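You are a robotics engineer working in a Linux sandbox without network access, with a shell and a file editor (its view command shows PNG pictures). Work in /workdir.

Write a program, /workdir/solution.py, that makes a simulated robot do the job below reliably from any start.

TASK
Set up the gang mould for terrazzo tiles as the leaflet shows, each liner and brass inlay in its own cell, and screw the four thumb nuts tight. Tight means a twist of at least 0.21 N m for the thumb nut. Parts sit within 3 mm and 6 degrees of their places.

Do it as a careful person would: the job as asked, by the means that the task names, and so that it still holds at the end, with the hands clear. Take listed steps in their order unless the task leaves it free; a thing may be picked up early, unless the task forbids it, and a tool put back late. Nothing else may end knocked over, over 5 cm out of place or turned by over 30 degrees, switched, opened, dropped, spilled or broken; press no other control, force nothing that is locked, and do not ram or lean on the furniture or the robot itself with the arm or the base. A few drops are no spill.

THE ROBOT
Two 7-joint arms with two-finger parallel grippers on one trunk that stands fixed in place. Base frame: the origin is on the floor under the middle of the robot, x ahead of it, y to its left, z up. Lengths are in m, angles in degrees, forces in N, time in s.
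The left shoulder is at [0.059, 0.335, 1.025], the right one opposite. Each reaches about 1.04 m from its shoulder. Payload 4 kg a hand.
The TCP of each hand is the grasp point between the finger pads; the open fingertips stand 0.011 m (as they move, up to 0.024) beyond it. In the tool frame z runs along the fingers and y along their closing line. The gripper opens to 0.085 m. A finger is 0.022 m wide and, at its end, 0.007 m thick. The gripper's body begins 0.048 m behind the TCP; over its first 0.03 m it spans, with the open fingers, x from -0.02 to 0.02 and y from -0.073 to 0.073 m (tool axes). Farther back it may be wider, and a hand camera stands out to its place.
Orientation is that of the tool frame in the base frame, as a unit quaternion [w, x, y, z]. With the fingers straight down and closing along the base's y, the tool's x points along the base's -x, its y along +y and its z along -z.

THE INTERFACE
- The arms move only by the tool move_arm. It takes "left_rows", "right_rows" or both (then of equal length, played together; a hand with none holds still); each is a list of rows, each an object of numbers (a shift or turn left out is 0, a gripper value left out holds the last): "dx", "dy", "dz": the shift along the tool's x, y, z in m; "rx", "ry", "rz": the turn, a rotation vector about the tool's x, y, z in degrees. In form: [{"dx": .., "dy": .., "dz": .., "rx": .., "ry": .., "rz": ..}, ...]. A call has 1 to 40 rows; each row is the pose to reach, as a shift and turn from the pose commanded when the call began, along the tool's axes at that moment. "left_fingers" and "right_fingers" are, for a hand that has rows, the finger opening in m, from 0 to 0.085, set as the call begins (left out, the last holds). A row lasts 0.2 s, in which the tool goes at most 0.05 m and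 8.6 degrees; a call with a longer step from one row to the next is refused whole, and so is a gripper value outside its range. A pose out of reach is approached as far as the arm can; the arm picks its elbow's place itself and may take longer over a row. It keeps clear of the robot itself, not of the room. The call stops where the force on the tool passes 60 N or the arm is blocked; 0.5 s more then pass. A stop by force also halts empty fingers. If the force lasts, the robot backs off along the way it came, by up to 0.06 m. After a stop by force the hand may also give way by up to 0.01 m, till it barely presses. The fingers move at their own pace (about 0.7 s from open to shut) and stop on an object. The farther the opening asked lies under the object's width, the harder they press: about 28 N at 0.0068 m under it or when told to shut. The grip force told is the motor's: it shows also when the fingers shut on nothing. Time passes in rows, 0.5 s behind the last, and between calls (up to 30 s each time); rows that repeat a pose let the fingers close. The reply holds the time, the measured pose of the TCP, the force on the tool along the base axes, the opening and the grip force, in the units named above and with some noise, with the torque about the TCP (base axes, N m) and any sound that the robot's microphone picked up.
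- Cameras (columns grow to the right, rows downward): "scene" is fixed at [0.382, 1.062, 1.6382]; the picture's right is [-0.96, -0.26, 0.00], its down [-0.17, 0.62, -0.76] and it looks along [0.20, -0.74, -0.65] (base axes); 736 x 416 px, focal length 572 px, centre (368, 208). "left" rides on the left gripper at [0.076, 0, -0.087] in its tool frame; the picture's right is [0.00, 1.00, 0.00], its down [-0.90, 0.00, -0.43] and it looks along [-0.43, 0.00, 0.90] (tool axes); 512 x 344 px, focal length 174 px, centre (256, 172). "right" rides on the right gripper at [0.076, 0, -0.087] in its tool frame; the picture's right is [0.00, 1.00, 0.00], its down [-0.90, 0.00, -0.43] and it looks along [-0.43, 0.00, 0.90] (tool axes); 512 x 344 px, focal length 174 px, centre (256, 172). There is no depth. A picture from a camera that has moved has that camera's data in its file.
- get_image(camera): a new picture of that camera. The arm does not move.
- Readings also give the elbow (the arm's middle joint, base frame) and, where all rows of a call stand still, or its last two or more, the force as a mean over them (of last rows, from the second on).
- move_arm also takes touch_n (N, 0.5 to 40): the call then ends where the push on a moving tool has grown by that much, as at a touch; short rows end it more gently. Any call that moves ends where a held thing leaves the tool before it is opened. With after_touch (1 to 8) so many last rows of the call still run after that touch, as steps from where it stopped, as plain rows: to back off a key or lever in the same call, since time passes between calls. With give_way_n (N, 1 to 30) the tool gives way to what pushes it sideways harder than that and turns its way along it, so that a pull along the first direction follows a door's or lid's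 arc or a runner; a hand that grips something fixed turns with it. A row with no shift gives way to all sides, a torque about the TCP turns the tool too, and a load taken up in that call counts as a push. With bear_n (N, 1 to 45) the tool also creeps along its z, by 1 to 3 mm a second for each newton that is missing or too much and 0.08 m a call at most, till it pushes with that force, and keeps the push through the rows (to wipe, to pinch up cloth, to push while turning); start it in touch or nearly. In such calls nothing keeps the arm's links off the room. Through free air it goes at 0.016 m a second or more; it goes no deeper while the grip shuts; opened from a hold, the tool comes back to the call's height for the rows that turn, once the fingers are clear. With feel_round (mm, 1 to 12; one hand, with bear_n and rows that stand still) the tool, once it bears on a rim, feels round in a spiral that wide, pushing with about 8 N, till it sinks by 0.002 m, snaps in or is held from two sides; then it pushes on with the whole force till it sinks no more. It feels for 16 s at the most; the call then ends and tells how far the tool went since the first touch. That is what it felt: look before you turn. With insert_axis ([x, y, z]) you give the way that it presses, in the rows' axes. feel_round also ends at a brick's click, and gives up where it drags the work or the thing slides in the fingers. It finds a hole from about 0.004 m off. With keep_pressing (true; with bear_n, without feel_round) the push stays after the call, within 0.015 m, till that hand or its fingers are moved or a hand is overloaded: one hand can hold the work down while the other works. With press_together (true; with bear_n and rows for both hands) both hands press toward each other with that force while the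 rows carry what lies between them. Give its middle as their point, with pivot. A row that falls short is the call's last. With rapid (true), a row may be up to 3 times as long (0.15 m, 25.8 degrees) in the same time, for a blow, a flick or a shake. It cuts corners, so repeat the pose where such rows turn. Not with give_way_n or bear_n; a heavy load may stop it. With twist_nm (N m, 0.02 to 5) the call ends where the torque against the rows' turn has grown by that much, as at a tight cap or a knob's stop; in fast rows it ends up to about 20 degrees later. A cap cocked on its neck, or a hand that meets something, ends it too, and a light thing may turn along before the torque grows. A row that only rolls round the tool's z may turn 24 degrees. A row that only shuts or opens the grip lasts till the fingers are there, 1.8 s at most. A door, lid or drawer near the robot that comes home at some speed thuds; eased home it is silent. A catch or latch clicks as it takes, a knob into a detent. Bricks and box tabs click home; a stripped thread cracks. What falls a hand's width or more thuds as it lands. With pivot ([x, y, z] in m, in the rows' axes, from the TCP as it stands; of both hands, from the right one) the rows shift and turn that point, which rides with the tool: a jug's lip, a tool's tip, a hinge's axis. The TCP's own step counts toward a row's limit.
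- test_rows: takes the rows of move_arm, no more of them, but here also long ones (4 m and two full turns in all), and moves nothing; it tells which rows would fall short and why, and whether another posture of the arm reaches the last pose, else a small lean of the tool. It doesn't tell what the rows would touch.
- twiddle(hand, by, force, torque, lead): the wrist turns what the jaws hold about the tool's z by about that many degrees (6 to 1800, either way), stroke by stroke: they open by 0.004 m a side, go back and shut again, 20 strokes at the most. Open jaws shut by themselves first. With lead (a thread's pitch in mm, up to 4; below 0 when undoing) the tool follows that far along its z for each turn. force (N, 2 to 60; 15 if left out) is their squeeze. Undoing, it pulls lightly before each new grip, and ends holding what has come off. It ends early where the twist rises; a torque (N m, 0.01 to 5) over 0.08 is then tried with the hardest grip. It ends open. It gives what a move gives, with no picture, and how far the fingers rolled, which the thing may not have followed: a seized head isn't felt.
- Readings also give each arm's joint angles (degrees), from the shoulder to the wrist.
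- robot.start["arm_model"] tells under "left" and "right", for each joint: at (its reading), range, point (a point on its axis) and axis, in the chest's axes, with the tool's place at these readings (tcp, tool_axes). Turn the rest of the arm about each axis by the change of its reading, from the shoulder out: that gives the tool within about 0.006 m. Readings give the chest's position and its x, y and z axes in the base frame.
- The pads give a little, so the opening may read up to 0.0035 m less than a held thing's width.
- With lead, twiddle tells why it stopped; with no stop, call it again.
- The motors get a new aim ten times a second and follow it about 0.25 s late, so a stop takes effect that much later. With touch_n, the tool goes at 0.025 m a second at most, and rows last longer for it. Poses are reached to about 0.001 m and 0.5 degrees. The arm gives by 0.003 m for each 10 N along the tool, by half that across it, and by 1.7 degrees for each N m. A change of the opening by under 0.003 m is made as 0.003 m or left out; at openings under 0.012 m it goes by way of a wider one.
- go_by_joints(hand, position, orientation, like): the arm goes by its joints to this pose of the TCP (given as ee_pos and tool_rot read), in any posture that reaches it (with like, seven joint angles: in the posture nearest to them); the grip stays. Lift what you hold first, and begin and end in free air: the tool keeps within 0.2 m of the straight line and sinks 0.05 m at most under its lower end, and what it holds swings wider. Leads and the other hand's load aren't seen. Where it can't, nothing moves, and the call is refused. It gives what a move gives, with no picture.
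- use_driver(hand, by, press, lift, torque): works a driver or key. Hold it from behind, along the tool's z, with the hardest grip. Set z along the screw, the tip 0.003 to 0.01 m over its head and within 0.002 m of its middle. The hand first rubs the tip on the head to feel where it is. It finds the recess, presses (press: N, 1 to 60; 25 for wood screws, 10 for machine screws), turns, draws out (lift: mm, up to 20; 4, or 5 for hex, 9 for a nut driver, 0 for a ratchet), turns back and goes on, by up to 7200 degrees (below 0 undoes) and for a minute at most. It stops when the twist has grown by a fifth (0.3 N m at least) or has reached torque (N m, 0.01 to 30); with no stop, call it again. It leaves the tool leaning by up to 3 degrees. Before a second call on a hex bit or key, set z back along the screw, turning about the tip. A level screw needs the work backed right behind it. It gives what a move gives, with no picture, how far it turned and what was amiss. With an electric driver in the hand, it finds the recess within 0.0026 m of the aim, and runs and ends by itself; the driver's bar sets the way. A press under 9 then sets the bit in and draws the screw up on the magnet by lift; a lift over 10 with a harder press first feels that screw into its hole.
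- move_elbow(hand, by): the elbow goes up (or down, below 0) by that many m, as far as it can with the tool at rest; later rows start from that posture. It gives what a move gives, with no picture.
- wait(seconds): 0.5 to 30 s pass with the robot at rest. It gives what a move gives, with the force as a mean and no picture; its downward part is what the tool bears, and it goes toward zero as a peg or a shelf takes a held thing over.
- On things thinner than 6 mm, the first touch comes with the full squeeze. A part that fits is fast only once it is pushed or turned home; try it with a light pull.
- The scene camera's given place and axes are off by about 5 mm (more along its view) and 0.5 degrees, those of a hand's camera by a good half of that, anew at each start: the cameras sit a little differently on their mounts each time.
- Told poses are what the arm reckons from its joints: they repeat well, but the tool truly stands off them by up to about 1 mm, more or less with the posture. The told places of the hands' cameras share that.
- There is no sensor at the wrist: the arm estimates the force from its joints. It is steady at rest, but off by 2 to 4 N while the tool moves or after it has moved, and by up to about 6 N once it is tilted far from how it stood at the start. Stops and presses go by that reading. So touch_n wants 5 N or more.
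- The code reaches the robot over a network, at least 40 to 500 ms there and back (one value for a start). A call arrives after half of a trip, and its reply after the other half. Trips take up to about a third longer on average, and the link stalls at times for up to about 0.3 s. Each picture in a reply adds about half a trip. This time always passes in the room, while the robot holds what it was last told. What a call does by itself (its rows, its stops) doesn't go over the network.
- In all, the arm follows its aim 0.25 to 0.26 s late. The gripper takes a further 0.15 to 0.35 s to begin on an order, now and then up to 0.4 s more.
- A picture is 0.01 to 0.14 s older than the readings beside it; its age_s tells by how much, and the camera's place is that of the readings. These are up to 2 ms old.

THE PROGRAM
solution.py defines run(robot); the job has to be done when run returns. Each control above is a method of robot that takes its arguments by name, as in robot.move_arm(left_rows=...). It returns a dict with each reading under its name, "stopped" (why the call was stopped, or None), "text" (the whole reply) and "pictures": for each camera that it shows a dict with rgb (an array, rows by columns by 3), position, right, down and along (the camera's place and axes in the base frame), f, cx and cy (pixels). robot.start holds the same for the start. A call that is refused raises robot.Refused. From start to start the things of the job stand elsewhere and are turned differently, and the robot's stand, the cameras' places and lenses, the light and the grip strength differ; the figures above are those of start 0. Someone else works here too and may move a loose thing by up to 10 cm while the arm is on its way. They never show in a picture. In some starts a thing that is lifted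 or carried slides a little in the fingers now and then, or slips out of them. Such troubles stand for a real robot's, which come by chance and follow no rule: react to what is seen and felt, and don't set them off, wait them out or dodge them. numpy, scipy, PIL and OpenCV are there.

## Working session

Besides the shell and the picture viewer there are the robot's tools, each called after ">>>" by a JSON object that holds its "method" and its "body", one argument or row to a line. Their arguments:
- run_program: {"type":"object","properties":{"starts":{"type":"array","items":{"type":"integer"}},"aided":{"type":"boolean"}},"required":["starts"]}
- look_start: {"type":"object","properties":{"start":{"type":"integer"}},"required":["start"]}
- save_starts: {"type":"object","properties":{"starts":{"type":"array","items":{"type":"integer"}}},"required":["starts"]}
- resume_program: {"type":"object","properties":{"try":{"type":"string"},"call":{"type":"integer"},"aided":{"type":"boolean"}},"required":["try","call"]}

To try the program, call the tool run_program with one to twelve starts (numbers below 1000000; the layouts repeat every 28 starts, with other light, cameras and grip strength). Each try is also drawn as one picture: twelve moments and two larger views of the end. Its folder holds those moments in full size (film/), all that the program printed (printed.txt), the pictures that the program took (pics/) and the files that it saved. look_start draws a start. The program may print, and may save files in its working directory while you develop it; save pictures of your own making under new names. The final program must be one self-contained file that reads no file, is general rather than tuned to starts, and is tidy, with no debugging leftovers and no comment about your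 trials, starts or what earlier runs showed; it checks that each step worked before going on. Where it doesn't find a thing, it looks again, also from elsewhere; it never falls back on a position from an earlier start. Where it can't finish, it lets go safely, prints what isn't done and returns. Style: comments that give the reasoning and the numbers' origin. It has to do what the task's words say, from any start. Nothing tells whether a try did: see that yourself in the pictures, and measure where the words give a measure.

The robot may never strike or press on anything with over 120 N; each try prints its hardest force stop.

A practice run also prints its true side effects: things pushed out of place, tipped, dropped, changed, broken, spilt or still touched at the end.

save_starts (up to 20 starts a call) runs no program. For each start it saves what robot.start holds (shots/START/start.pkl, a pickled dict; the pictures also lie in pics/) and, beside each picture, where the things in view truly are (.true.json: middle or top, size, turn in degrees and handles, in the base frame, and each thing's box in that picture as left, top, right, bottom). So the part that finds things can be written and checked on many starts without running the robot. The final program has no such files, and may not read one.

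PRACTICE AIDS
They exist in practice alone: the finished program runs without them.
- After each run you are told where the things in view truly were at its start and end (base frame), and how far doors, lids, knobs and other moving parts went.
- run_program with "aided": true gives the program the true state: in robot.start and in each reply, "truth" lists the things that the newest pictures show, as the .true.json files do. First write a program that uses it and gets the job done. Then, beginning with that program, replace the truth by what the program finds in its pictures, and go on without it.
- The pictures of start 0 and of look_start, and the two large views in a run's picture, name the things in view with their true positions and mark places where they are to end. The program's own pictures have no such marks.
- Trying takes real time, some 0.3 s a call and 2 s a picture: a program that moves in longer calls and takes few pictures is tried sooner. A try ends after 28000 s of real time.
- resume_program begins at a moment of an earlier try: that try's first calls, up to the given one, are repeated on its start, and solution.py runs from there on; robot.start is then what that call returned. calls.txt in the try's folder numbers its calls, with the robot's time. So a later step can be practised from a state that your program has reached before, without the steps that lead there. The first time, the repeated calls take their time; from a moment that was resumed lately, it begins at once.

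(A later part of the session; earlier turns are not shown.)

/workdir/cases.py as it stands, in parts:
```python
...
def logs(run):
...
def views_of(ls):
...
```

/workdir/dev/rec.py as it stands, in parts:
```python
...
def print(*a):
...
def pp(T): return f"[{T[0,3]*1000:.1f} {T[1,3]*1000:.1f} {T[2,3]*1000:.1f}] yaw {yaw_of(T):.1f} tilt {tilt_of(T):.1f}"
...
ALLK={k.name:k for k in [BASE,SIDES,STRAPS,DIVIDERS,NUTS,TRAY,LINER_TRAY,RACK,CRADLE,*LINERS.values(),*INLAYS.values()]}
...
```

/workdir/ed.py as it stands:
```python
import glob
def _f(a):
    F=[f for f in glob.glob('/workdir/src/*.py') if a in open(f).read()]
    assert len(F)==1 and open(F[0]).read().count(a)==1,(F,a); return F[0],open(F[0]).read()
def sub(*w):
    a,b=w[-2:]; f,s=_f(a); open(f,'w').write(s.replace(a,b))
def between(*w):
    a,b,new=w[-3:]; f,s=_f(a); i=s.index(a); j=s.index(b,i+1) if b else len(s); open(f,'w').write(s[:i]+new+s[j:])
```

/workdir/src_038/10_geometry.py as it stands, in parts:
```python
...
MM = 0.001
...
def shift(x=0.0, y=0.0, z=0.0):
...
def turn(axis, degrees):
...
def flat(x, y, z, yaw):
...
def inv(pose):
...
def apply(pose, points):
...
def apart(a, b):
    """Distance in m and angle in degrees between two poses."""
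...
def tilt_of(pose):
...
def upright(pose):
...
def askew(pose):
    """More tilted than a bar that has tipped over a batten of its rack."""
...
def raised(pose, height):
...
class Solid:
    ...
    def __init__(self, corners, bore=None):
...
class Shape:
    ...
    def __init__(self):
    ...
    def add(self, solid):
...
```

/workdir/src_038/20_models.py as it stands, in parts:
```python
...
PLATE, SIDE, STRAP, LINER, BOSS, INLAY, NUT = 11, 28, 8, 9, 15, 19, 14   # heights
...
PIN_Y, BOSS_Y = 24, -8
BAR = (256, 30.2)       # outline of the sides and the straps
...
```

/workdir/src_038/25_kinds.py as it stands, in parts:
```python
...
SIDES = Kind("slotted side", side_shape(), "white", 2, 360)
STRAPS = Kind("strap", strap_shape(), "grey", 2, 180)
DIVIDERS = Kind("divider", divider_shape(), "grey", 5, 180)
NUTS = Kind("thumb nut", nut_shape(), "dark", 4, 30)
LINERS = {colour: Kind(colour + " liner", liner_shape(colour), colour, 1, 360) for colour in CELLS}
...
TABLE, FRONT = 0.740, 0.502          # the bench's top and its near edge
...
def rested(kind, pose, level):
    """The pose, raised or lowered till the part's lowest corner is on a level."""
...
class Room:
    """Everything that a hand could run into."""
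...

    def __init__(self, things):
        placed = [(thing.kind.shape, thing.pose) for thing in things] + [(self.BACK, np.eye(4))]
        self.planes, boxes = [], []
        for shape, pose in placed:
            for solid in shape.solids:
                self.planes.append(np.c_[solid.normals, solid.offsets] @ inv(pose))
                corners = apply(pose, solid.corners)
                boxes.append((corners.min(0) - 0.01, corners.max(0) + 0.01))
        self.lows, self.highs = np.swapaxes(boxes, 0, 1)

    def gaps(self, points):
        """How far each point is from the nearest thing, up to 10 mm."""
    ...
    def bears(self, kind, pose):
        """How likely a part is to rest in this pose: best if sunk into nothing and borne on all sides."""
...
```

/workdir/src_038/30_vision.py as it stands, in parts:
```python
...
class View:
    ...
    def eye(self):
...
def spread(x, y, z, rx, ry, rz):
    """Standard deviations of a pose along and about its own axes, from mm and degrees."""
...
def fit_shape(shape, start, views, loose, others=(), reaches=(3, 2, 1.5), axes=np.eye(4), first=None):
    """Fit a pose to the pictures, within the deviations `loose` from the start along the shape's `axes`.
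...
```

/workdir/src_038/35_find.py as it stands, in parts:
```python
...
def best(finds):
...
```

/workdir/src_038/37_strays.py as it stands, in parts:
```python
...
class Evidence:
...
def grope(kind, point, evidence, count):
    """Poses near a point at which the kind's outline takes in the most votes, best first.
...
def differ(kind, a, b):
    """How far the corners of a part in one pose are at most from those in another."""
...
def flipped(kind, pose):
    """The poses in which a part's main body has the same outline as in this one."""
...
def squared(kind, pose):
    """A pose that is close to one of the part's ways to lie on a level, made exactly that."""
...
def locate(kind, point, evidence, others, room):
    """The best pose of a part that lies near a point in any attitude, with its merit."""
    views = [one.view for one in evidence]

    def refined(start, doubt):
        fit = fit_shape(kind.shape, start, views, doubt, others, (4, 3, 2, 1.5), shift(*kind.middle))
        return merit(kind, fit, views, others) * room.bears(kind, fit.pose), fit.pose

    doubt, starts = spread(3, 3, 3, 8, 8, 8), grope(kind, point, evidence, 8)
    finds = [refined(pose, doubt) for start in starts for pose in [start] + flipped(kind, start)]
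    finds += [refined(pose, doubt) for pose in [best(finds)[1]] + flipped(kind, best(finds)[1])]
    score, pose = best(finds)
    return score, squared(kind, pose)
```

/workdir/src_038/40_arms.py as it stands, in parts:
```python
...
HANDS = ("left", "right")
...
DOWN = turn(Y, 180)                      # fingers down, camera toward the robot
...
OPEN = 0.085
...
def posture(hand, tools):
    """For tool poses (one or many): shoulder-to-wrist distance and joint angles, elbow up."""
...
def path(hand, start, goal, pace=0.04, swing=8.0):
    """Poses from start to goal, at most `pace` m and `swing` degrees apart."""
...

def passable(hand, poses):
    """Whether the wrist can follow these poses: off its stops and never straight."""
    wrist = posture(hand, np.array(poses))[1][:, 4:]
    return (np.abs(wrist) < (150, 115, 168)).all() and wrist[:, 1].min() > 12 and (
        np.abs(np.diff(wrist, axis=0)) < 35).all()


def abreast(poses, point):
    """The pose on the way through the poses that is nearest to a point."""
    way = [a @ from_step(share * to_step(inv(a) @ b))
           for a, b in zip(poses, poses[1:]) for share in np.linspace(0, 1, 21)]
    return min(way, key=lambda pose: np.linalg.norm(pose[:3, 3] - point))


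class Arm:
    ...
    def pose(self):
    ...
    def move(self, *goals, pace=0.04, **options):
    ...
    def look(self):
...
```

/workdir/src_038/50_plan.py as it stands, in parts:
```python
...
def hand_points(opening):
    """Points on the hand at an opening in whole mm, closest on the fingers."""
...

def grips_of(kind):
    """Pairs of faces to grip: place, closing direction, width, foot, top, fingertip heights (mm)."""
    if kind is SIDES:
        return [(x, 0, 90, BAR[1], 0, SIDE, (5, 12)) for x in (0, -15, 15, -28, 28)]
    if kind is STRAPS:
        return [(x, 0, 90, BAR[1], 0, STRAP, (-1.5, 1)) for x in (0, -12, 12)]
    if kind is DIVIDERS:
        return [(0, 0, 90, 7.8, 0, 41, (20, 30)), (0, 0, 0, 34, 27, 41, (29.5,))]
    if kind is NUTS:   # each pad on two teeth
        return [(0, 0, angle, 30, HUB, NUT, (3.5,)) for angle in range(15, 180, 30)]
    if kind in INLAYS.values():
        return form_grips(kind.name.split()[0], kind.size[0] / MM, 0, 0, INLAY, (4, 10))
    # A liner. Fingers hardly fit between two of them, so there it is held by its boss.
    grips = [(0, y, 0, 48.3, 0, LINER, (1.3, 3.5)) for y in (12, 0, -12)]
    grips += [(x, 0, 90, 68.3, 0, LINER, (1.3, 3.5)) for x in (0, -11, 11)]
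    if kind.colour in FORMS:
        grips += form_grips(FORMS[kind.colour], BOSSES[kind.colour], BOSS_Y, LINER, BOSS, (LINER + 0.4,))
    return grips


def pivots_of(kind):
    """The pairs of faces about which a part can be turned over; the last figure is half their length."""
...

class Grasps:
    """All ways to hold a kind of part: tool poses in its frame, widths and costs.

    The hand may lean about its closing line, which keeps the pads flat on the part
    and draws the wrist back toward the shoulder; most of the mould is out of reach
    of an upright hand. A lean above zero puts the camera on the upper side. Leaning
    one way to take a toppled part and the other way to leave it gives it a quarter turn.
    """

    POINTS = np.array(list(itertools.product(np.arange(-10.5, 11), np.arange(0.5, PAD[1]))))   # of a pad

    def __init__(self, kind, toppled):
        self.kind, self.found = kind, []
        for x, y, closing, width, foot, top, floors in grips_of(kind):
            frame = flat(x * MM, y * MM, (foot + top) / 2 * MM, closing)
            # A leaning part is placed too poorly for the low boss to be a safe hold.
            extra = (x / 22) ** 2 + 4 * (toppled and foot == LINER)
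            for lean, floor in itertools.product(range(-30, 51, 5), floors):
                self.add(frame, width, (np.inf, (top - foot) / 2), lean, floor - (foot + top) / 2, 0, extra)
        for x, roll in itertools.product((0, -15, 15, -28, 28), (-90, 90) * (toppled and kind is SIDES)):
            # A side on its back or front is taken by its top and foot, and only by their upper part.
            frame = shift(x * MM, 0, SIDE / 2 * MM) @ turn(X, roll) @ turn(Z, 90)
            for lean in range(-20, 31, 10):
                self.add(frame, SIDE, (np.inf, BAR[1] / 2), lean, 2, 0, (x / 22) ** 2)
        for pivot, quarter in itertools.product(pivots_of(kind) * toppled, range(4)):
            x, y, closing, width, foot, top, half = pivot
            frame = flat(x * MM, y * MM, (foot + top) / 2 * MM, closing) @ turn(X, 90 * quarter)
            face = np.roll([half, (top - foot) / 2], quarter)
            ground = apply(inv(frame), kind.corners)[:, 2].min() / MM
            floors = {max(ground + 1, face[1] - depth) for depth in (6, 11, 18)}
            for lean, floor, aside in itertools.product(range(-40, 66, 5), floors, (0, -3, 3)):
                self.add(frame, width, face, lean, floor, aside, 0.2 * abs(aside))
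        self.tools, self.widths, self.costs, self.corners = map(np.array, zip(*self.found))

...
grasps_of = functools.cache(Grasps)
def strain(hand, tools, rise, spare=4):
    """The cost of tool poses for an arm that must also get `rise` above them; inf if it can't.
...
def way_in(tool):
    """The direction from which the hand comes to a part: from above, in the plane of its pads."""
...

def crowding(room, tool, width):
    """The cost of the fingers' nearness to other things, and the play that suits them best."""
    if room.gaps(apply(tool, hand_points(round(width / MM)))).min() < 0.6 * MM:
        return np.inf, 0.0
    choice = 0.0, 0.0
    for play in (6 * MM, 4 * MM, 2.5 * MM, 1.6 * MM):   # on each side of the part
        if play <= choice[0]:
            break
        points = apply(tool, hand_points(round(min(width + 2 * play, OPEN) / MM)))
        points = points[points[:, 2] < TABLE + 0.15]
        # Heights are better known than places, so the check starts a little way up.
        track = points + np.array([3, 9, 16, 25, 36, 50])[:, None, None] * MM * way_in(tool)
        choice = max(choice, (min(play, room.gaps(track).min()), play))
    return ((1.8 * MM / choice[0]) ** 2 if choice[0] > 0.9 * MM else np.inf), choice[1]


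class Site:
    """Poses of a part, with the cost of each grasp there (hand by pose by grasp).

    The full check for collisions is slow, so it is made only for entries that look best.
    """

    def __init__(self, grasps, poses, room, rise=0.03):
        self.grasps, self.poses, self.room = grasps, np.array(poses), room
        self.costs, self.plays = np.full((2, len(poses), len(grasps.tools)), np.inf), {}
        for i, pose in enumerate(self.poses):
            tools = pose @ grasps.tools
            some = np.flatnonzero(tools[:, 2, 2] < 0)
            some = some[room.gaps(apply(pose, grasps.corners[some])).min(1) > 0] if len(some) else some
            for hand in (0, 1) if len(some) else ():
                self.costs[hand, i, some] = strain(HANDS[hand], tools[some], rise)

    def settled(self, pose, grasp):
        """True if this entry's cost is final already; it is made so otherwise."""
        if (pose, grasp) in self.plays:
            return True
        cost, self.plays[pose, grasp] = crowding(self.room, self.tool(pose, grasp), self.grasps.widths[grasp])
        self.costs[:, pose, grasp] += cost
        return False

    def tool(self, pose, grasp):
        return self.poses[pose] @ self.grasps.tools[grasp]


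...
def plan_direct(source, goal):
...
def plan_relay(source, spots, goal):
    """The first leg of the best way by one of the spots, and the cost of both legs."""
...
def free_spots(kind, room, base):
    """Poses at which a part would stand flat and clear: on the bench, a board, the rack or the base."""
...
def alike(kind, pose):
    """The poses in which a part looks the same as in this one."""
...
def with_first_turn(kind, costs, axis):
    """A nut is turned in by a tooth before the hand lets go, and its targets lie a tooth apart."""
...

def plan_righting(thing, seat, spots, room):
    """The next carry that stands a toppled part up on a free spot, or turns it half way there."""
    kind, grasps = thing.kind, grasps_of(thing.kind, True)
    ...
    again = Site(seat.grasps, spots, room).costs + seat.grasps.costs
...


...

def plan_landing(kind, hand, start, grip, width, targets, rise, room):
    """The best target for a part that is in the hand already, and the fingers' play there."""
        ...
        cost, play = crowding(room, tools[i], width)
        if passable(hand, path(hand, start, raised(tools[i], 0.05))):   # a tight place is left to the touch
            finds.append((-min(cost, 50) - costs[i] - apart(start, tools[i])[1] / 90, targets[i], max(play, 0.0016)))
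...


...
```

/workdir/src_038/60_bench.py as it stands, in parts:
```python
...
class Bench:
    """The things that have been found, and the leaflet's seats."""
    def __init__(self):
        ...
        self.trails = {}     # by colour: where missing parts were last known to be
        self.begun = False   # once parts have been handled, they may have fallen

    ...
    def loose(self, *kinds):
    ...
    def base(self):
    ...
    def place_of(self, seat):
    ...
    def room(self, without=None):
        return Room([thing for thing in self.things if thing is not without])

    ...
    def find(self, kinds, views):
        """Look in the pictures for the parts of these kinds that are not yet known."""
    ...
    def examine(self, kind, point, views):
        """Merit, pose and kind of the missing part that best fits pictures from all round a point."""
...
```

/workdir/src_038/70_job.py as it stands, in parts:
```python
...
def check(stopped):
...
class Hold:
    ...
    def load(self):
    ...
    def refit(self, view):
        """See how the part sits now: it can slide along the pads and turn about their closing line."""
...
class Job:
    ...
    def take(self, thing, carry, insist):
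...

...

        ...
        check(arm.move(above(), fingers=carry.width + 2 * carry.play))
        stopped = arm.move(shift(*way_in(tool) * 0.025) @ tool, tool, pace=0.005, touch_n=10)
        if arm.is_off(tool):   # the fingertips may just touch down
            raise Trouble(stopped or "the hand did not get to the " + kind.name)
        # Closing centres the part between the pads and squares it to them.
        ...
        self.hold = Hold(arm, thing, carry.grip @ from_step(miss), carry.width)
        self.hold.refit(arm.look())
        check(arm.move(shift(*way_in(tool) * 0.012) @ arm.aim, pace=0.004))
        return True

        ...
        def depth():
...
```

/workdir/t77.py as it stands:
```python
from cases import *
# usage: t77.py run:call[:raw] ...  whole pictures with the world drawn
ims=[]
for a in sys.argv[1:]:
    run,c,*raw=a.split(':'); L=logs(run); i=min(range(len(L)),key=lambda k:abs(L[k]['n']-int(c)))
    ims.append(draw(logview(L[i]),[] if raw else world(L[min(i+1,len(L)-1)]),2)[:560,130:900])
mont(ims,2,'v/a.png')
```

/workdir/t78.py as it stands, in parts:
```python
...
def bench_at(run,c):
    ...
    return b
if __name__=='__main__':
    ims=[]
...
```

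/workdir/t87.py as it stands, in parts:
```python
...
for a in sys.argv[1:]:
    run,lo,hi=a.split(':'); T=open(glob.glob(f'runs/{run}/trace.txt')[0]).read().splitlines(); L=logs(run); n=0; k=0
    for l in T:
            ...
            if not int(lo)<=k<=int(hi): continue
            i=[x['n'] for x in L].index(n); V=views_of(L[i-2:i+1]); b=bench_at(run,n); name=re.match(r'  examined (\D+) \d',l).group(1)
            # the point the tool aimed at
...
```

```bash
cd /workdir; python3 - <<'E'
import pickle
d=pickle.load(open(sorted(__import__('glob').glob('shots/*/start.pkl'))[0],'rb'))
print([j['range'] for j in d['arm_model']['left']['joints']] if 'joints' in d['arm_model']['left'] else d['arm_model']['left'])
E
for f in runs/03[0-8]*/trace.txt; do awk -v f=$(basename $(dirname $f)) '/\[look/{n=$3} /^  examined/{k++; if ($0 ~ /liner/) print f":"k, n, $2,$4,$5,$6,$(NF-6),$(NF-5),$(NF-4),$NF}' $f; done | awk '{key=substr($1,1,index($1,":")) $3 int($NF/10) int($8/20); if(!(key in s)){s[key]=1; print}}'
```

```text
{'at': [-5.87, 32.4, -42.36, 81.09, 21.95, 74.92, 142.15], 'range': [[-175.0, 175.0], [-126.0, 126.0], [-175.0, 175.0], [2.0, 145.0], [-175.0, 175.0], [-117.0, 117.0], [-175.0, 175.0]], 'point': [[0.06, 0.33, -0.1284], [0.0595, 0.3353, 0.0], [0.1709, 0.3532, 0.1776], [0.2799, 0.3597, 0.3576], [0.436, 0.2315, 0.3056], [0.5168, 0.1688, 0.278], [0.5167, 0.1687, 0.1106]], 'axis': [[0.0, 0.0, -1.0], [-0.1022, 0.9948, 0.0], [0.533, 0.0548, 0.8443], [0.4903, 0.7933, -0.361], [0.7638, -0.5906, -0.2604], [0.6117, 0.7911, -0.0001], [-0.0003, 0.0, -1.0]], 'slides': [False, False, False, False, False, False, False], 'tcp': [0.5166, 0.1687, -0.0315], 'tool_axes': [[-1.0, -0.0025, 0.0003], [-0.0025, 1.0, 0.0], [-0.0003, 0.0, -1.0]]}
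030_start0:1 38 red 0.49 0.46 [533.0 [533.0 -81.2 747.0] 14.1
030_start7:1 39 red 0.42 0.39 [525.9 [525.9 103.5 745.9] 13.0
030_start7:2 49 yellow 0.45 0.42 [535.7 [535.7 184.9 748.3] 12.3
030_start7:18 472 yellow 0.38 0.37 [578.6 [578.6 119.3 749.1] 0.0
030_start8:1 38 red 0.46 0.43 [523.1 [523.1 -139.8 745.4] 14.4
030_start8:5 170 green 0.48 0.49 [591.3 [591.3 -154.2 749.0] 0.0
030_start8:7 280 blue 0.41 0.4 [570.7 [570.7 49.7 747.5] 0.0
030_start8:9 355 yellow 0.44 0.41 [626.4 [626.4 -9.6 749.0] 0.0
031_start5:3 209 yellow 0.43 0.43 [579.0 [579.0 150.9 749.0] 0.0
032_start43:3 150 green 0.43 0.43 [597.7 [597.7 -57.3 748.2] 0.0
032_start46:2 202 yellow 0.41 0.4 [591.0 [591.0 83.7 749.5] 0.0
032_start51:2 121 blue 0.46 0.45 [578.0 [578.0 260.2 747.2] 0.0
036_start100:1 178 yellow 0.39 0.39 [601.3 [601.3 -44.4 747.6] 0.0
036_start112:1 33 red 0.41 0.38 [533.1 [533.1 -80.7 747.1] 13.7
036_start113:1 34 yellow 0.46 0.43 [534.7 [534.7 49.1 747.4] 12.8
037_start112:1 33 red 0.41 0.38 [533.0 [533.0 -80.6 747.1] 13.7
037_start116:2 182 blue 0.37 0.1 0.09 [715.9 97.5 779.0] 0.0
037_start116:3 242 yellow 0.38 0.38 [569.9 [569.9 79.9 749.3] 0.0
037_start119:1 34 red 0.44 0.41 [526.5 [526.5 104.1 745.8] 13.0
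037_start119:2 44 yellow 0.46 0.43 [536.3 [536.3 185.6 748.2] 12.5
037_start119:15 400 blue 0.39 0.38 [573.3 [573.3 276.9 748.7] 0.0
037_start120:1 33 red 0.41 0.38 [524.0 [524.0 -139.6 745.4] 15.0
037_start120:3 210 yellow 0.36 0.21 0.16 [730.1 2.0 776.6] 150.6
037_start121:3 155 green 0.42 0.41 [639.0 [639.0 -42.4 749.6] 0.0
038_start130:2 97 blue 0.08 0.21 [575.0 [575.0 173.0 749.0] 0.0
038_start130:10 439 blue 0.41 0.41 [549.8 [549.8 157.7 749.0] 0.0
038_start130:11 485 blue 0.44 0.41 [690.1 [690.1 108.9 765.3] 168.2
038_start130:12 548 blue 0.44 0.05 [679.2 [679.2 268.7 773.3] 90.0
038_start130:13 628 yellow 0.52 0.19 0.07 [738.4 -30.1 773.0] 140.3
038_start130:22 1020 yellow 0.42 0.12 0.11 [732.7 -17.2 770.2] 53.8
038_start130:47 1436 yellow 0.39 0.39 0.1 [729.1 -24.6 750.8] 0.0
038_start133:2 150 green 0.39 0.39 0.15 [736.6 0.7 752.3] 0.0
038_start133:6 290 blue 0.42 0.12 [689.9 [689.9 107.9 779.7] 0.0
038_start133:7 341 yellow 0.46 0.45 [590.5 [590.5 84.4 749.8] 0.0
038_start136:6 246 red 0.46 0.08 [672.5 [672.5 182.5 779.4] 0.0
038_start136:7 328 yellow 0.47 0.43 [618.5 [618.5 124.4 750.9] 0.0
```

```bash
cd /workdir; cat > t92.py <<'E'
from t78 import *
import re,time
G=Bench.examine.__globals__
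def excase(run,k):
    T=open(glob.glob(f'runs/{run}/trace.txt')[0]).read().splitlines(); L=logs(run); n=0; j=0
    for l in T:
        if '[look' in l: n=int(l.split()[2])
        if l.startswith('  examined'):
            j+=1
            if j!=k: continue
            i=[x['n'] for x in L].index(n); V=views_of(L[i-2:i+1]); b=bench_at(run,n); name=re.match(r'  examined (\D+) \d',l).group(1)
            for s in b.seats:
                if s.kind is NUTS:
                    for t in b.loose(NUTS):
                        if np.linalg.norm(t.pose[:2,3]-b.place_of(s)[:2,3])<.004: s.thing=t
            A=sum(np.eye(3)-np.outer(v.tool[:3,2],v.tool[:3,2]) for v in V)+1e-4*np.diag([0,0,1]); B=sum((np.eye(3)-np.outer(v.tool[:3,2],v.tool[:3,2]))@v.tool[:3,3] for v in V)+1e-4*np.array([0,0,.77])
            p=np.linalg.solve(A,B); p[2]=np.clip(p[2],.75,.79)
            return b,ALLK[name],p,V,l,L[i]
if __name__=='__main__':
    m0=G['merit']
    for a in sys.argv[1:]:
        run,k=a.split(':'); b,kind,p,V,l,lg=excase(run,int(k)); print(a,l[:110]); R=[]; room=b.room()
        def merit(kind,fit,views,others):
            r=m0(kind,fit,views,others); R.append((r*room.bears(kind,fit.pose),r,fit.support,fit.length,fit.pose,len(views))); return r
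        G['merit']=merit; G['note']=lambda *a:None
        r=b.examine(kind,p,V); G['merit']=m0
        print('  ->',round(r[0],2),pp(r[1])); seen=[]
        for x in sorted(R,key=lambda x:-x[0]):
            if all(differ(kind,x[4],s)>.003 for s in seen) and len(seen)<4: seen.append(x[4]); print('     %.2f %.2f sup %.2f len %.0f'%x[:4],pp(x[4]),x[5])
E
python3 t92.py 038_start130:11 038_start130:12 038_start130:13 038_start130:22 037_start120:3 037_start116:2 038_start133:6
```

```text
038_start130:11   examined blue liner 0.44 0.41 [690.1 108.9 765.3] yaw -132.9 tilt 168.2
  -> 0.44 [690.14 108.88 768.22] yaw -133.19 tilt 168.23
     0.44 0.44 sup 0.59 len 928 [690.14 108.88 765.29] yaw -133.19 tilt 168.23 3
     0.44 0.44 sup 0.59 len 928 [690.14 108.88 765.29] yaw 46.81 tilt 168.23 3
     0.44 0.44 sup 0.59 len 1419 [691.46 110.22 756.25] yaw -132.08 tilt 12.01 3
     0.32 0.32 sup 0.42 len 1447 [691.39 110.25 756.48] yaw 47.94 tilt 11.86 3
038_start130:12   examined blue liner 0.44 0.05 [679.2 268.7 773.3] yaw 93.9 tilt 90.0
  -> 0.44 [679.23 268.69 773.10] yaw 93.91 tilt 90.00
     0.44 0.44 sup 0.57 len 1074 [679.23 268.69 773.33] yaw 93.80 tilt 89.84 3
     0.39 0.39 sup 0.53 len 1061 [679.28 268.76 773.23] yaw -86.27 tilt 89.74 3
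     0.34 0.34 sup 0.48 len 1069 [678.61 277.72 773.35] yaw 93.99 tilt 90.18 3
     0.33 0.33 sup 0.47 len 1071 [678.61 277.70 773.33] yaw -85.88 tilt 90.15 3
038_start130:13   examined yellow liner 0.52 0.19 0.07 [738.4 -30.1 773.0] yaw -99.2 tilt 140.3
  -> 0.52 [738.45 -30.10 773.47] yaw -99.19 tilt 140.34
     0.52 0.52 sup 0.70 len 957 [738.45 -30.10 773.00] yaw -99.19 tilt 140.34 3
     0.52 0.52 sup 0.70 len 957 [738.45 -30.10 773.00] yaw 80.81 tilt 140.34 3
     0.46 0.46 sup 0.61 len 1388 [739.39 -24.47 766.02] yaw -100.00 tilt 39.65 3
     0.37 0.37 sup 0.49 len 1419 [739.40 -24.44 766.11] yaw 79.98 tilt 39.64 3
038_start130:22   examined yellow liner 0.42 0.12 0.11 [732.7 -17.2 770.2] yaw -95.8 tilt 53.8
  -> 0.42 [732.69 -17.19 770.45] yaw -95.82 tilt 53.84
     0.42 0.42 sup 0.57 len 1330 [732.69 -17.19 770.23] yaw -95.82 tilt 53.84 3
     0.33 0.33 sup 0.44 len 1309 [732.74 -17.16 770.15] yaw 84.20 tilt 53.79 3
     0.30 0.30 sup 0.61 len 935 [732.01 -24.35 775.47] yaw 84.41 tilt 126.10 3
     0.30 0.30 sup 0.61 len 934 [732.02 -24.36 775.47] yaw -95.64 tilt 126.11 3
037_start120:3   examined yellow liner 0.36 0.21 0.16 [730.1 2.0 776.6] yaw 85.7 tilt 150.6
  -> 0.52 [725.59 2.34 767.82] yaw 86.65 tilt 29.55
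     0.39 0.52 sup 0.69 len 1347 [725.59 2.34 768.69] yaw 86.65 tilt 29.55 3
     0.36 0.36 sup 0.76 len 854 [730.10 2.04 776.60] yaw 85.69 tilt 150.65 3
     0.33 0.33 sup 0.44 len 1299 [724.95 2.56 765.51] yaw 86.69 tilt 19.67 3
     0.29 0.38 sup 0.51 len 1338 [725.71 2.34 768.75] yaw -93.31 tilt 29.36 3
037_start116:2   examined blue liner 0.37 0.1 0.09 [715.9 97.5 779.0] yaw -113.1 tilt 0.0
  -> 0.37 [715.94 97.48 778.80] yaw -113.09 tilt 0.00
     0.37 0.37 sup 0.54 len 1452 [716.10 97.61 779.01] yaw -113.09 tilt 1.52 3
     0.27 0.27 sup 0.58 len 957 [715.93 97.61 788.27] yaw -26.14 tilt 179.19 3
     0.27 0.27 sup 0.58 len 957 [715.93 97.61 788.27] yaw 153.86 tilt 179.19 3
     0.23 0.23 sup 0.40 len 1466 [716.05 97.64 779.23] yaw 66.85 tilt 1.14 3
038_start133:6   examined blue liner 0.42 0.12 [689.9 107.9 779.7] yaw -89.0 tilt 0.0
  -> 0.42 [689.90 107.92 779.00] yaw -88.97 tilt 0.00
     0.42 0.42 sup 0.58 len 1597 [690.01 108.07 779.69] yaw -88.97 tilt 1.42 3
     0.25 0.25 sup 0.42 len 1627 [689.98 108.08 779.83] yaw 90.98 tilt 1.28 3
     0.18 0.30 sup 0.61 len 1027 [689.89 107.91 788.85] yaw 17.68 tilt 178.77 3
     0.18 0.30 sup 0.61 len 1027 [689.89 107.91 788.85] yaw -162.32 tilt 178.77 3
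```

```bash
cd /workdir; python3 - <<'E'
from ed import *
between('''    def refined(start, doubt):''','''    return score, squared(kind, pose)''','''    def refined(start):
        fit = fit_shape(kind.shape, start, views, spread(3, 3, 3, 8, 8, 8), others, (4, 3, 2, 1.5), shift(*kind.middle))
        return merit(kind, fit, views, others) * room.bears(kind, fit.pose), fit

    def ways_round(start):
        return [refined(pose) for pose in [start] + flipped(kind, start)]

    fit = best([find for start in grope(kind, point, evidence, 8) for find in ways_round(start)])[1]
    # A pose that hides a faint boss has fewer edges to miss, and must not win by that.
    score, fit = max(ways_round(fit.pose), key=lambda find: find[0] * find[1].length ** 0.6)
''')
sub("    return score, squared(kind, pose)","    return score, squared(kind, fit.pose)")
between('def passable(hand, poses):','def abreast','''def passable(hand, poses, spare=4):
    """Whether the wrist can follow these poses: off its stops and never straight, with degrees to spare."""
    wrist = posture(hand, np.array(poses))[1][:, 4:]
    return ((np.abs(wrist) + spare < (154, 117, 172)).all() and wrist[:, 1].min() - spare > 8
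            and (np.abs(np.diff(wrist, axis=0)) < 35).all())


''')
sub("if passable(hand, path(hand, start, raised(tools[i], 0.05))):","if passable(hand, path(hand, start, raised(tools[i], 0.05)), 0):")
E
cat > t93.py <<'E'
from t78 import *
import collections
run,c,name=sys.argv[1].split(':'); b=bench_at(run,c); k=ALLK[name.replace('_',' ')]
for t in b.loose(k):
    if len(sys.argv)>2 and not askew(t.pose): continue
    room=b.room(t); print(pp(t.pose),'local',pp(inv(b.base.pose)@t.pose),'base',pp(b.base.pose))
    g=grasps_of(k,askew(t.pose)); s=Site(g,alike(k,t.pose) if askew(t.pose) else [t.pose],room); R=collections.defaultdict(list)
    for p in range(len(s.poses)):
      for i in range(len(g.tools)):
        tool=s.tool(p,i)
        if tool[2,2]>-.4: continue
        st=min(strain(h,tool[None],.03)[0] for h in HANDS); w=g.widths[i]
        g0=room.gaps(apply(tool,hand_points(round(w/MM)))).min()
        pts=apply(tool,hand_points(round((w+.0032)/MM))); g1=room.gaps(pts+np.array([3,9,16,25,36,50])[:,None,None]*MM*way_in(tool)).min()
        R[round(w*1000)].append((np.isfinite(st),round(min(g0,g1)*1000,1),round(g0*1000,1),round(g1*1000,1),round(tilt_of(tool@DOWN)),(g.tools[i][:3,3]*1000).round().tolist()))
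    for w,r in R.items(): print(w,len(r),sum(x[0] for x in r),sorted(r,key=lambda x:(-int(x[0]),-x[1]))[:3])
E
python3 t93.py 038_start133:152:green_liner; grep -n 'examined divider 0.[3-9]' runs/038_start136/trace.txt; grep '^!! [0-9]' runs/038_start136/trace.txt | cut -c1-90 | head -14
```

```text
[736.60 0.70 751.00] yaw -161.00 tilt 0.00 local [52.53 0.47 11.00] yaw -73.32 tilt 0.00 base [734.00 53.16 740.00] yaw -87.68 tilt 0.00
347:  examined divider 0.38 0.08 [627.5 -3.7 752.1] yaw 120.6 tilt 86.0
396:  examined divider 0.41 0.1 [723.3 154.9 772.3] yaw -162.6 tilt 15.8
468:  examined divider 0.5 0.06 0.13 [710.4 99.3 778.5] yaw 24.7 tilt 86.6
492:  examined divider 0.38 0.06 [628.8 -4.7 753.2] yaw -60.3 tilt 85.4
545:  examined divider 0.46 0.05 [712.5 100.7 777.8] yaw 23.2 tilt 86.9
566:  examined divider 0.47 0.05 [712.6 100.6 777.6] yaw 23.1 tilt 86.7
587:  examined divider 0.46 0.05 [712.6 100.6 777.9] yaw 23.2 tilt 86.9
618:  examined divider 0.46 0.05 [712.7 100.5 777.6] yaw 23.2 tilt 87.0
!! 247 s #100: TEST DROP of slotted side at 7/12
!! 493 s #212: TEST DROP of red liner at 2/5
!! 663 s #294: TEST DROP of yellow liner at 1/5
!! 802 s #359: TEST DROP of round inlay at 11/12
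!! 1008 s #460: TEST DROP of divider at 2/12
!! 1144 s #522: TEST DROP of divider at 9/12
!! 1373 s #628: TEST DROP of divider at 11/12
!! 1484 s #676: the hand did not get to the divider
!! 1692 s #768: no way was found to bring the divider 5
!! 1756 s #800: no way was found to bring the divider 5
!! 1831 s #835: no way was found to bring the divider 5
!! 1910 s #870: no way was found to bring the divider 5
!! 1946 s #881: TEST DROP of strap at 4/12
!! 2184 s #971: the strap, plain side does not go inTraceback (most recent call last):
  File "/workdir/t93.py", line 7, in <module>
    g=grasps_of(k,askew(t.pose)); s=Site(g,alike(k,t.pose) if askew(t.pose) else [t.pose],room); R=collections.defaultdict(list)
  File "/workdir/src/50_plan.py", line 71, in __init__
    for x, roll in itertools.product((0, -15, 15, -28, 28), (-90, 90) * (toppled and kind is SIDES)):
                                                            ~~~~~~~~~~^~~~~~~~~~~~~~~~~~~~~~~~~~~~~
TypeError: can't multiply sequence by non-int of type 'numpy.bool'
```

```bash
cd /workdir; sed -i 's/grasps_of(k,askew(t.pose))/grasps_of(k,bool(askew(t.pose)))/' t93.py; python3 t93.py 038_start133:152:green_liner;  python3 t93.py 038_start136:672:divider a;  python3 t93.py 038_start136:802:divider a; python3 t78.py 038_start133:152 038_start136:672 038_start136:802; sed -n 466,476p runs/038_start136/trace.txt | cut -c1-200
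```

```text
[736.60 0.70 751.00] yaw -161.00 tilt 0.00 local [52.53 0.47 11.00] yaw -73.32 tilt 0.00 base [734.00 53.16 740.00] yaw -87.68 tilt 0.00
48 198 77 [(np.True_, np.float64(-2.3), np.float64(-2.3), np.float64(-1.6), 20, [-0.0, -1.0, 27.0]), (np.True_, np.float64(-2.3), np.float64(-2.3), np.float64(-2.0), 15, [-0.0, -1.0, 27.0]), (np.True_, np.float64(-2.3), np.float64(-2.3), np.float64(-2.0), 15, [0.0, -1.0, 27.0])]
68 198 82 [(np.True_, np.float64(-1.0), np.float64(-1.0), np.float64(0.1), 20, [11.0, 0.0, 23.0]), (np.True_, np.float64(-1.1), np.float64(-1.1), np.float64(0.1), 15, [11.0, -0.0, 23.0]), (np.True_, np.float64(-1.1), np.float64(-1.1), np.float64(-0.4), 5, [12.0, 0.0, 21.0])]
[627.53 -3.77 750.02] yaw 120.98 tilt 86.04 local [156.18 -98.92 10.02] yaw -148.39 tilt 86.04 base [728.16 151.31 740.00] yaw -90.63 tilt 0.00
34 20 0 [(np.False_, np.float64(-12.5), np.float64(-12.4), np.float64(-12.5), 61, [-0.0, 6.0, 55.0]), (np.False_, np.float64(-12.5), np.float64(-12.4), np.float64(-12.5), 61, [-0.0, -6.0, 55.0]), (np.False_, np.float64(-12.7), np.float64(-12.7), np.float64(-12.0), 37, [0.0, 10.0, 53.0])]
79 884 466 [(np.True_, np.float64(1.7), np.float64(1.7), np.float64(1.7), 49, [-0.0, 15.0, 20.0]), (np.True_, np.float64(1.7), np.float64(1.7), np.float64(1.7), 49, [-0.0, -15.0, 20.0]), (np.True_, np.float64(1.5), np.float64(1.5), np.float64(1.5), 44, [0.0, 15.0, 20.0])]
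[712.54 100.71 775.83] yaw 23.23 tilt 86.90 local [50.69 -16.82 35.83] yaw 113.75 tilt 86.90 base [729.82 151.24 740.00] yaw -90.53 tilt 0.00
34 16 16 [(np.True_, np.float64(-7.9), np.float64(-7.9), np.float64(-5.0), 40, [0.0, -10.0, 53.0]), (np.True_, np.float64(-7.9), np.float64(-7.9), np.float64(-5.0), 40, [0.0, 10.0, 53.0]), (np.True_, np.float64(-8.1), np.float64(-8.1), np.float64(-6.2), 59, [-0.0, -7.0, 55.0])]
79 852 276 [(np.True_, np.float64(-2.4), np.float64(-1.9), np.float64(-2.4), 36, [-0.0, -15.0, 22.0]), (np.True_, np.float64(-2.4), np.float64(-2.0), np.float64(-2.4), 49, [0.0, -15.0, 24.0]), (np.True_, np.float64(-2.4), np.float64(-1.9), np.float64(-2.4), 36, [-0.0, 15.0, 22.0])]
  [look l 670 ]
  mould 0.5 0.5 12453 [0.24 1.52 0.71 0.06 0.05 0.06]
  examined divider 0.5 0.06 0.13 [710.4 99.3 778.5] yaw 24.7 tilt 86.6
!!   ex 670 divider 0.5 [708. 120. 777.] tilt 87 true ('div', [-1.0, 0.0, 2.0], 88)
  found divider [710.4 99.3 775.9] yaw 24.7 tilt 86.6
  plan divider 4 left False 16.85 130.0 78.8 1.6 86.04 90.0
  [look l 674 ]
  confirm divider 0.49 [ 1.38 -0.16  0.26  0.05  0.37 -0.03]
!! 1484 s #676: the hand did not get to the divider
  [look l 683 ]
  [look l 685 ]
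```

View /workdir/v/a.png

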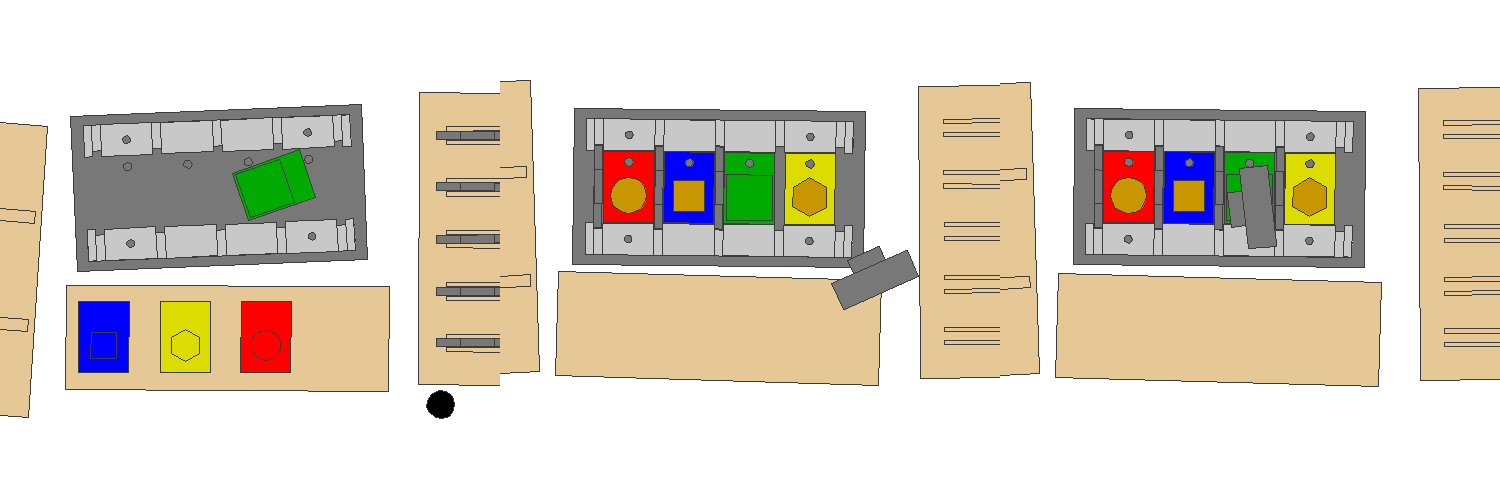

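```bash
cd /workdir; python3 - <<'E'
from ed import *
sub('''def grips_of(kind):
    """Pairs of faces to grip: place, closing direction, width, foot, top, fingertip heights (mm)."""''','''def grips_of(kind, fallen):
    """Pairs of faces to grip: place, closing direction, width, foot, top, fingertip heights (mm)."""''')
sub('''    grips = [(0, y, 0, 48.3, 0, LINER, (1.3, 3.5)) for y in (12, 0, -12)]
    grips += [(x, 0, 90, 68.3, 0, LINER, (1.3, 3.5)) for x in (0, -11, 11)]
''','''    # One that has fallen among the pins may offer no more than a corner.
    grips = [(0, y, 0, 48.3, 0, LINER, (1.3, 3.5)) for y in (12, 0, -12) + (-30, -22, 22, 30) * fallen]
    grips += [(x, 0, 90, 68.3, 0, LINER, (1.3, 3.5)) for x in (0, -11, 11) + (-22, -17, 17, 22) * fallen]
''')
sub('''class Grasps:
''','''def heights_of(kind):
    """Where a part on its side is taken by its top and foot: place, height, side, half length and depth."""
    if kind in (SIDES, STRAPS):
        return [(x, 0, kind.size[2] / MM, side, np.inf, BAR[1] / 2) for x in (0, -15, 15, -28, 28) for side in (0, 180)]
    if kind is DIVIDERS:
        return [(x, 0, 27 if x else 41, side, 11, 3.9) for x in (0, -28, 28) for side in (0, 180)]
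    return [(0, BOSS_Y * (kind in LINERS.values()), kind.size[2] / MM, side, 12, 12) for side in range(0, 360, 90)]


class Grasps:
''')
sub("    def __init__(self, kind, toppled):","    def __init__(self, kind, fallen):")
between("        for x, y, closing, width, foot, top, floors in grips_of(kind):","            x, y, closing, width, foot, top, half = pivot",'''        for x, y, closing, width, foot, top, floors in grips_of(kind, fallen):
            frame = flat(x * MM, y * MM, (foot + top) / 2 * MM, closing)
            # A leaning part is placed too poorly for the low boss to be a safe hold.
            extra = (x / 22) ** 2 + (abs(y) > 12) + 4 * (fallen and foot == LINER)
            for lean, floor in itertools.product(range(-30, 51, 5), floors):
                self.add(frame, width, (np.inf, (top - foot) / 2), lean, floor - (foot + top) / 2, 0, extra)
        for x, y, height, side, *face in heights_of(kind) * fallen:
            frame = flat(x * MM, y * MM, height / 2 * MM, side) @ turn(X, 90) @ turn(Z, 90)
            for lean in range(-20, 31, 10):
                self.add(frame, height, face, lean, max(face[1] - 13, 1 - face[1]), 0, (x / 22) ** 2)
        for pivot, quarter in itertools.product(pivots_of(kind) * fallen, range(4)):
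''')
between('def plan_righting(','def plan_landing(','''def plan_rescue(thing, seat, spots, room):
    """The next carry that stands a fallen part up on a free spot, or else gets it nearer to that."""
    kind, grasps = thing.kind, grasps_of(thing.kind, True)

    def lying(attitudes):
        return Site(grasps, [rested(kind, spot @ attitude @ shift(*-kind.middle), spot[2, 3])
                             for spot in spots[:120] for attitude in attitudes], room)

    # The part has to be taken from the spot again, if possible straight to the seat.
    again = Site(seat.grasps, spots, room).costs + seat.grasps.costs
    onward = (again + np.minimum(seat.costs.min(1), 10)[:, None]).min((0, 2))[:, None]
    source, goal = Site(grasps, alike(kind, thing.pose), room), Site(grasps, spots, room)
    goal.costs += onward
    carry = plan_direct(source, goal)
    if not carry and kind in (SIDES, STRAPS):
        # No hand spans a bar's length. It is left on an edge, past the balance, to sink upright.
        roll = 33 if kind is SIDES else 60
        tipped = lying([turn(X, -roll), turn(X, roll)])
        tipped.costs += onward.repeat(2, 0)
        return plan_direct(source, tipped) or plan_direct(source, lying([turn(X, -90), turn(X, 90)]))
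    if not carry:
        spin = {DIVIDERS: 90, NUTS: 15}.get(kind, 0)
        carry = plan_relay(source, lying([turn(Y, 90) @ turn(Z, spin + flip) for flip in (0, 180)]), goal)[0]
    # Where it lies too closely hemmed in to be turned at all, it is taken out upside down as it is.
    return carry or plan_direct(source, lying([turn(X, 180)] * (kind is not DIVIDERS)))


def plan_carry(thing, targets, rise, room, base):
    """The next carry for a part, whether it ends at a target, and the cost of the whole way."""
    extra = 2.0   # what setting a part down and taking it anew is worth
    grasps, spots = grasps_of(thing.kind, False), functools.cache(lambda: free_spots(thing.kind, room, base))
    source, goal = Site(grasps, [thing.pose], room), Site(grasps, targets, room, rise)
    goal.costs = with_first_turn(thing.kind, goal.costs, 1)

    def rescued():
        carry = plan_rescue(thing, goal, spots(), room)
        return carry and (carry, False, carry.cost + 5 * extra)

    def as_it_stands():
        direct = plan_direct(source, goal)
        cost = direct.cost if direct else np.inf
        if cost > extra + 3:
            relay, both = plan_relay(source, Site(grasps, spots(), room), goal)
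            if both + extra < cost:
                return relay, False, both + extra
        return direct and (direct, True, cost)

    # A part that leans is taken more exactly once it has been set on a level place.
    first, second = (rescued, as_it_stands) if askew(thing.pose) else (as_it_stands, rescued)
    return first() or second() or (None, False, np.inf)


''')
E
python3 t84.py 038_start133:152:green_liner 038_start136:802:divider 038_start130:230:slotted_side | cut -c1-190
```

```text
green_liner [736.60 0.70 751.00] yaw -161.00 tilt 0.00
 laid [736.60 0.70 751.00] yaw -161.00 tilt 0.00
  NONE 7.9 156
divider [712.54 100.71 775.83] yaw 23.23 tilt 86.90
 laid [712.54 100.71 775.83] yaw 23.23 tilt 86.90
   left False 15.1 w 27.0 play 0.006 [687.35 110.19 808.96] yaw -175.13 tilt 12.36 -> [572.76 145.76 776.21] yaw 89.47 tilt 30.00 | [558.96 112.81 752.85] yaw 89.47 tilt 90.00 4.1
   left False 15.6 w 78.8 play 0.006 [577.07 112.64 766.96] yaw 179.47 tilt 25.00 -> [571.55 20.46 767.12] yaw -120.53 tilt 65.00 | [578.72 32.62 749.00] yaw -30.53 tilt 0.00 1.8
   left True 0.9 w 7.8 play 0.006 [576.42 33.98 805.01] yaw 149.47 tilt 10.00 -> [726.08 35.27 807.01] yaw 179.47 tilt 10.00 | [728.75 35.25 751.00] yaw -0.53 tilt 0.00 0.1
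slotted_side [678.01 111.46 766.10] yaw -69.89 tilt 90.00
 laid [678.01 111.46 766.10] yaw -69.89 tilt 90.00
   left False 13.0 w 28.0 play 0.006 [664.87 106.64 792.10] yaw 110.11 tilt 0.00 -> [675.19 332.52 791.12] yaw -176.09 tilt 57.00 | [676.16 318.38 765.22] yaw 3.91 tilt 33.00 4.0
   left True 0.4 w 30.2 play 0.006 [676.16 318.38 785.73] yaw -176.09 tilt 0.00 -> [683.06 70.65 779.73] yaw 93.91 tilt 0.00 | [683.06 70.65 751.00] yaw -86.09 tilt 0.00 0.0
```

```bash
cd /workdir; sed -i 's/grasps_of(k,bool(askew(t.pose)))/grasps_of(k,True)/' t93.py; python3 t93.py 038_start133:152:green_liner | sed 's/np.float64//g; s/np.True_/T/g; s/np.False_/F/g'; python3 t77.py 038_start133:146:r 038_start133:148
```

```text
[736.60 0.70 751.00] yaw -161.00 tilt 0.00 local [52.53 0.47 11.00] yaw -73.32 tilt 0.00 base [734.00 53.16 740.00] yaw -87.68 tilt 0.00
48 914 393 [(T, (-1.4), (-1.4), (-0.7), 20, [0.0, 1.0, 27.0]), (T, (-1.6), (-1.6), (-0.1), 15, [0.0, 1.0, 27.0]), (T, (-1.6), (-1.6), (-0.1), 10, [0.0, 1.0, 26.0])]
68 914 402 [(T, (-0.6), (-0.6), (0.0), 10, [4.0, -0.0, 20.0]), (T, (-0.6), (-0.6), (-0.5), 10, [4.0, 0.0, 20.0]), (T, (-0.9), (-0.9), (-0.3), 10, [4.0, -0.0, 22.0])]
```

View /workdir/v/a.png

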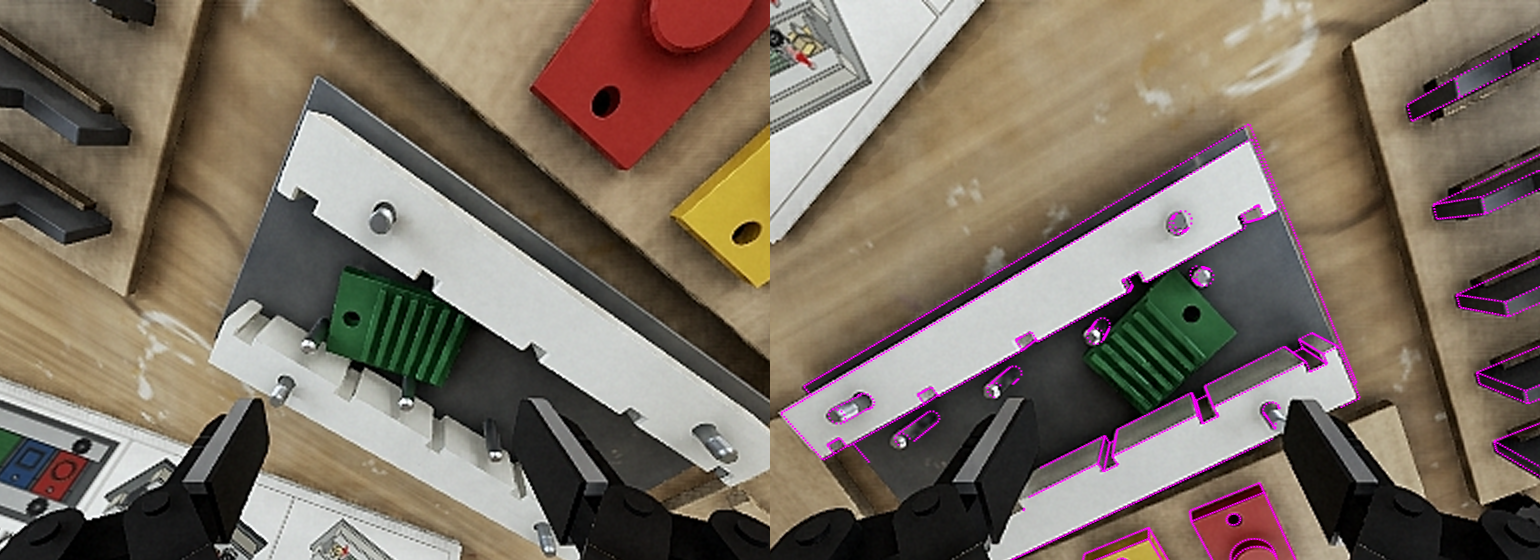

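```bash
cd /workdir; python3 - <<'E'
from ed import *
sub('''    def __init__(self, things):
        placed = [(thing''','''    def __init__(self, things, misses=()):
        self.misses = misses   # tool poses at which a grip has failed
        placed = [(thing''')
between('def crowding(','class Site:','''def crowding(room, tool, width, slack=0.0):
    """The cost of the fingers' nearness to other things, and the play that suits them best."""
    if room.gaps(apply(tool, hand_points(round(width / MM)))).min() + slack < 0.6 * MM:
        return np.inf, 0.0
    choice = 0.0, 0.0
    for play in (6 * MM, 4 * MM, 2.5 * MM, 1.6 * MM):   # on each side of the part
        if play <= choice[0]:
            break
        points = apply(tool, hand_points(round(min(width + 2 * play, OPEN) / MM)))
        points = points[points[:, 2] < TABLE + 0.15]
        # Heights are better known than places, so the check starts a little way up.
        track = points + np.array([3, 9, 16, 25, 36, 50])[:, None, None] * MM * way_in(tool)
        choice = max(choice, (min(play, room.gaps(track).min() + slack), play))
    if choice[0] < 0.9 * MM:
        return np.inf, 0.0
    # A grip that has failed is tried again only where nothing else will do; either finger may be first.
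    failures = sum(max(apart(tool @ turn(Z, flip), miss) / np.array([0.01, 20])) < 1
                   for miss in room.misses for flip in (0, 180))
    return (1.8 * MM / choice[0]) ** 2 + 8 * failures, choice[1]


''')
sub('''    def __init__(self, grasps, poses, room, rise=0.03):
        self.grasps, self.poses, self.room = grasps, np.array(poses), room''','''    def __init__(self, grasps, poses, room, rise=0.03, slack=0.0):
        self.grasps, self.poses, self.room, self.slack = grasps, np.array(poses), room, slack''')
sub("min(1) > 0] if len(some) else some","min(1) > -slack] if len(some) else some")
sub("        cost, self.plays[pose, grasp] = crowding(self.room, self.tool(pose, grasp), self.grasps.widths[grasp])\n",
"        tool, width = self.tool(pose, grasp), self.grasps.widths[grasp]\n        cost, self.plays[pose, grasp] = crowding(self.room, tool, width, self.slack)\n")
sub("def plan_rescue(thing, seat, spots, room):","def plan_rescue(thing, seat, spots, room, slack):")
sub("Site(grasps, alike(kind, thing.pose), room), Site","Site(grasps, alike(kind, thing.pose), room, slack=slack), Site")
sub('''    def rescued():
        carry = plan_rescue(thing, goal, spots(), room)''','''    def rescued(slack=0.0):
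        carry = plan_rescue(thing, goal, spots(), room, slack)''')
sub('''    return first() or second() or (None, False, np.inf)''','''    # The hand's model is a little too large, so in the end a tighter fit is left to the touch.
    return first() or second() or rescued(1.5 * MM) or (None, False, np.inf)''')
sub('''        self.begun = False   # once''','''        self.misses = []     # tool poses at which a grip has failed
        self.begun = False   # once''')
sub("return Room([thing for thing in self.things if thing is not without])","return Room([thing for thing in self.things if thing is not without], self.misses)")
sub('''        stopped = arm.move(shift(*way_in(tool) * 0.025) @ tool, tool, pace=0.005, touch_n=10)
''','''        stopped = arm.move(shift(*way_in(tool) * 0.025) @ tool, tool, pace=0.005, touch_n=10)
        self.bench.misses.append(tool)   # till the part is seen in the fingers
''')
sub('''        self.hold.refit(arm.look())
        check(arm.move(shift(*way_in(tool) * 0.012)''','''        self.hold.refit(arm.look())
        self.bench.misses.pop()
        check(arm.move(shift(*way_in(tool) * 0.012)''')
E
python3 t84.py 038_start133:152:green_liner | cut -c1-190
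```

```text
green_liner [736.60 0.70 751.00] yaw -161.00 tilt 0.00
 laid [736.60 0.70 751.00] yaw -161.00 tilt 0.00
   right False 14.2 w 68.3 play 0.006 [732.57 -0.69 770.62] yaw -161.00 tilt 10.00 -> [579.16 -77.48 768.62] yaw -87.68 tilt 10.00 | [578.99 -73.22 749.00] yaw -87.68 tilt 0.00 10.5
   left True 1.0 w 48.3 play 0.006 [565.99 -73.75 772.64] yaw -177.68 tilt 5.00 -> [722.18 23.66 774.64] yaw -177.68 tilt 5.00 | [735.17 24.18 751.00] yaw -87.68 tilt 0.00 0.0
```

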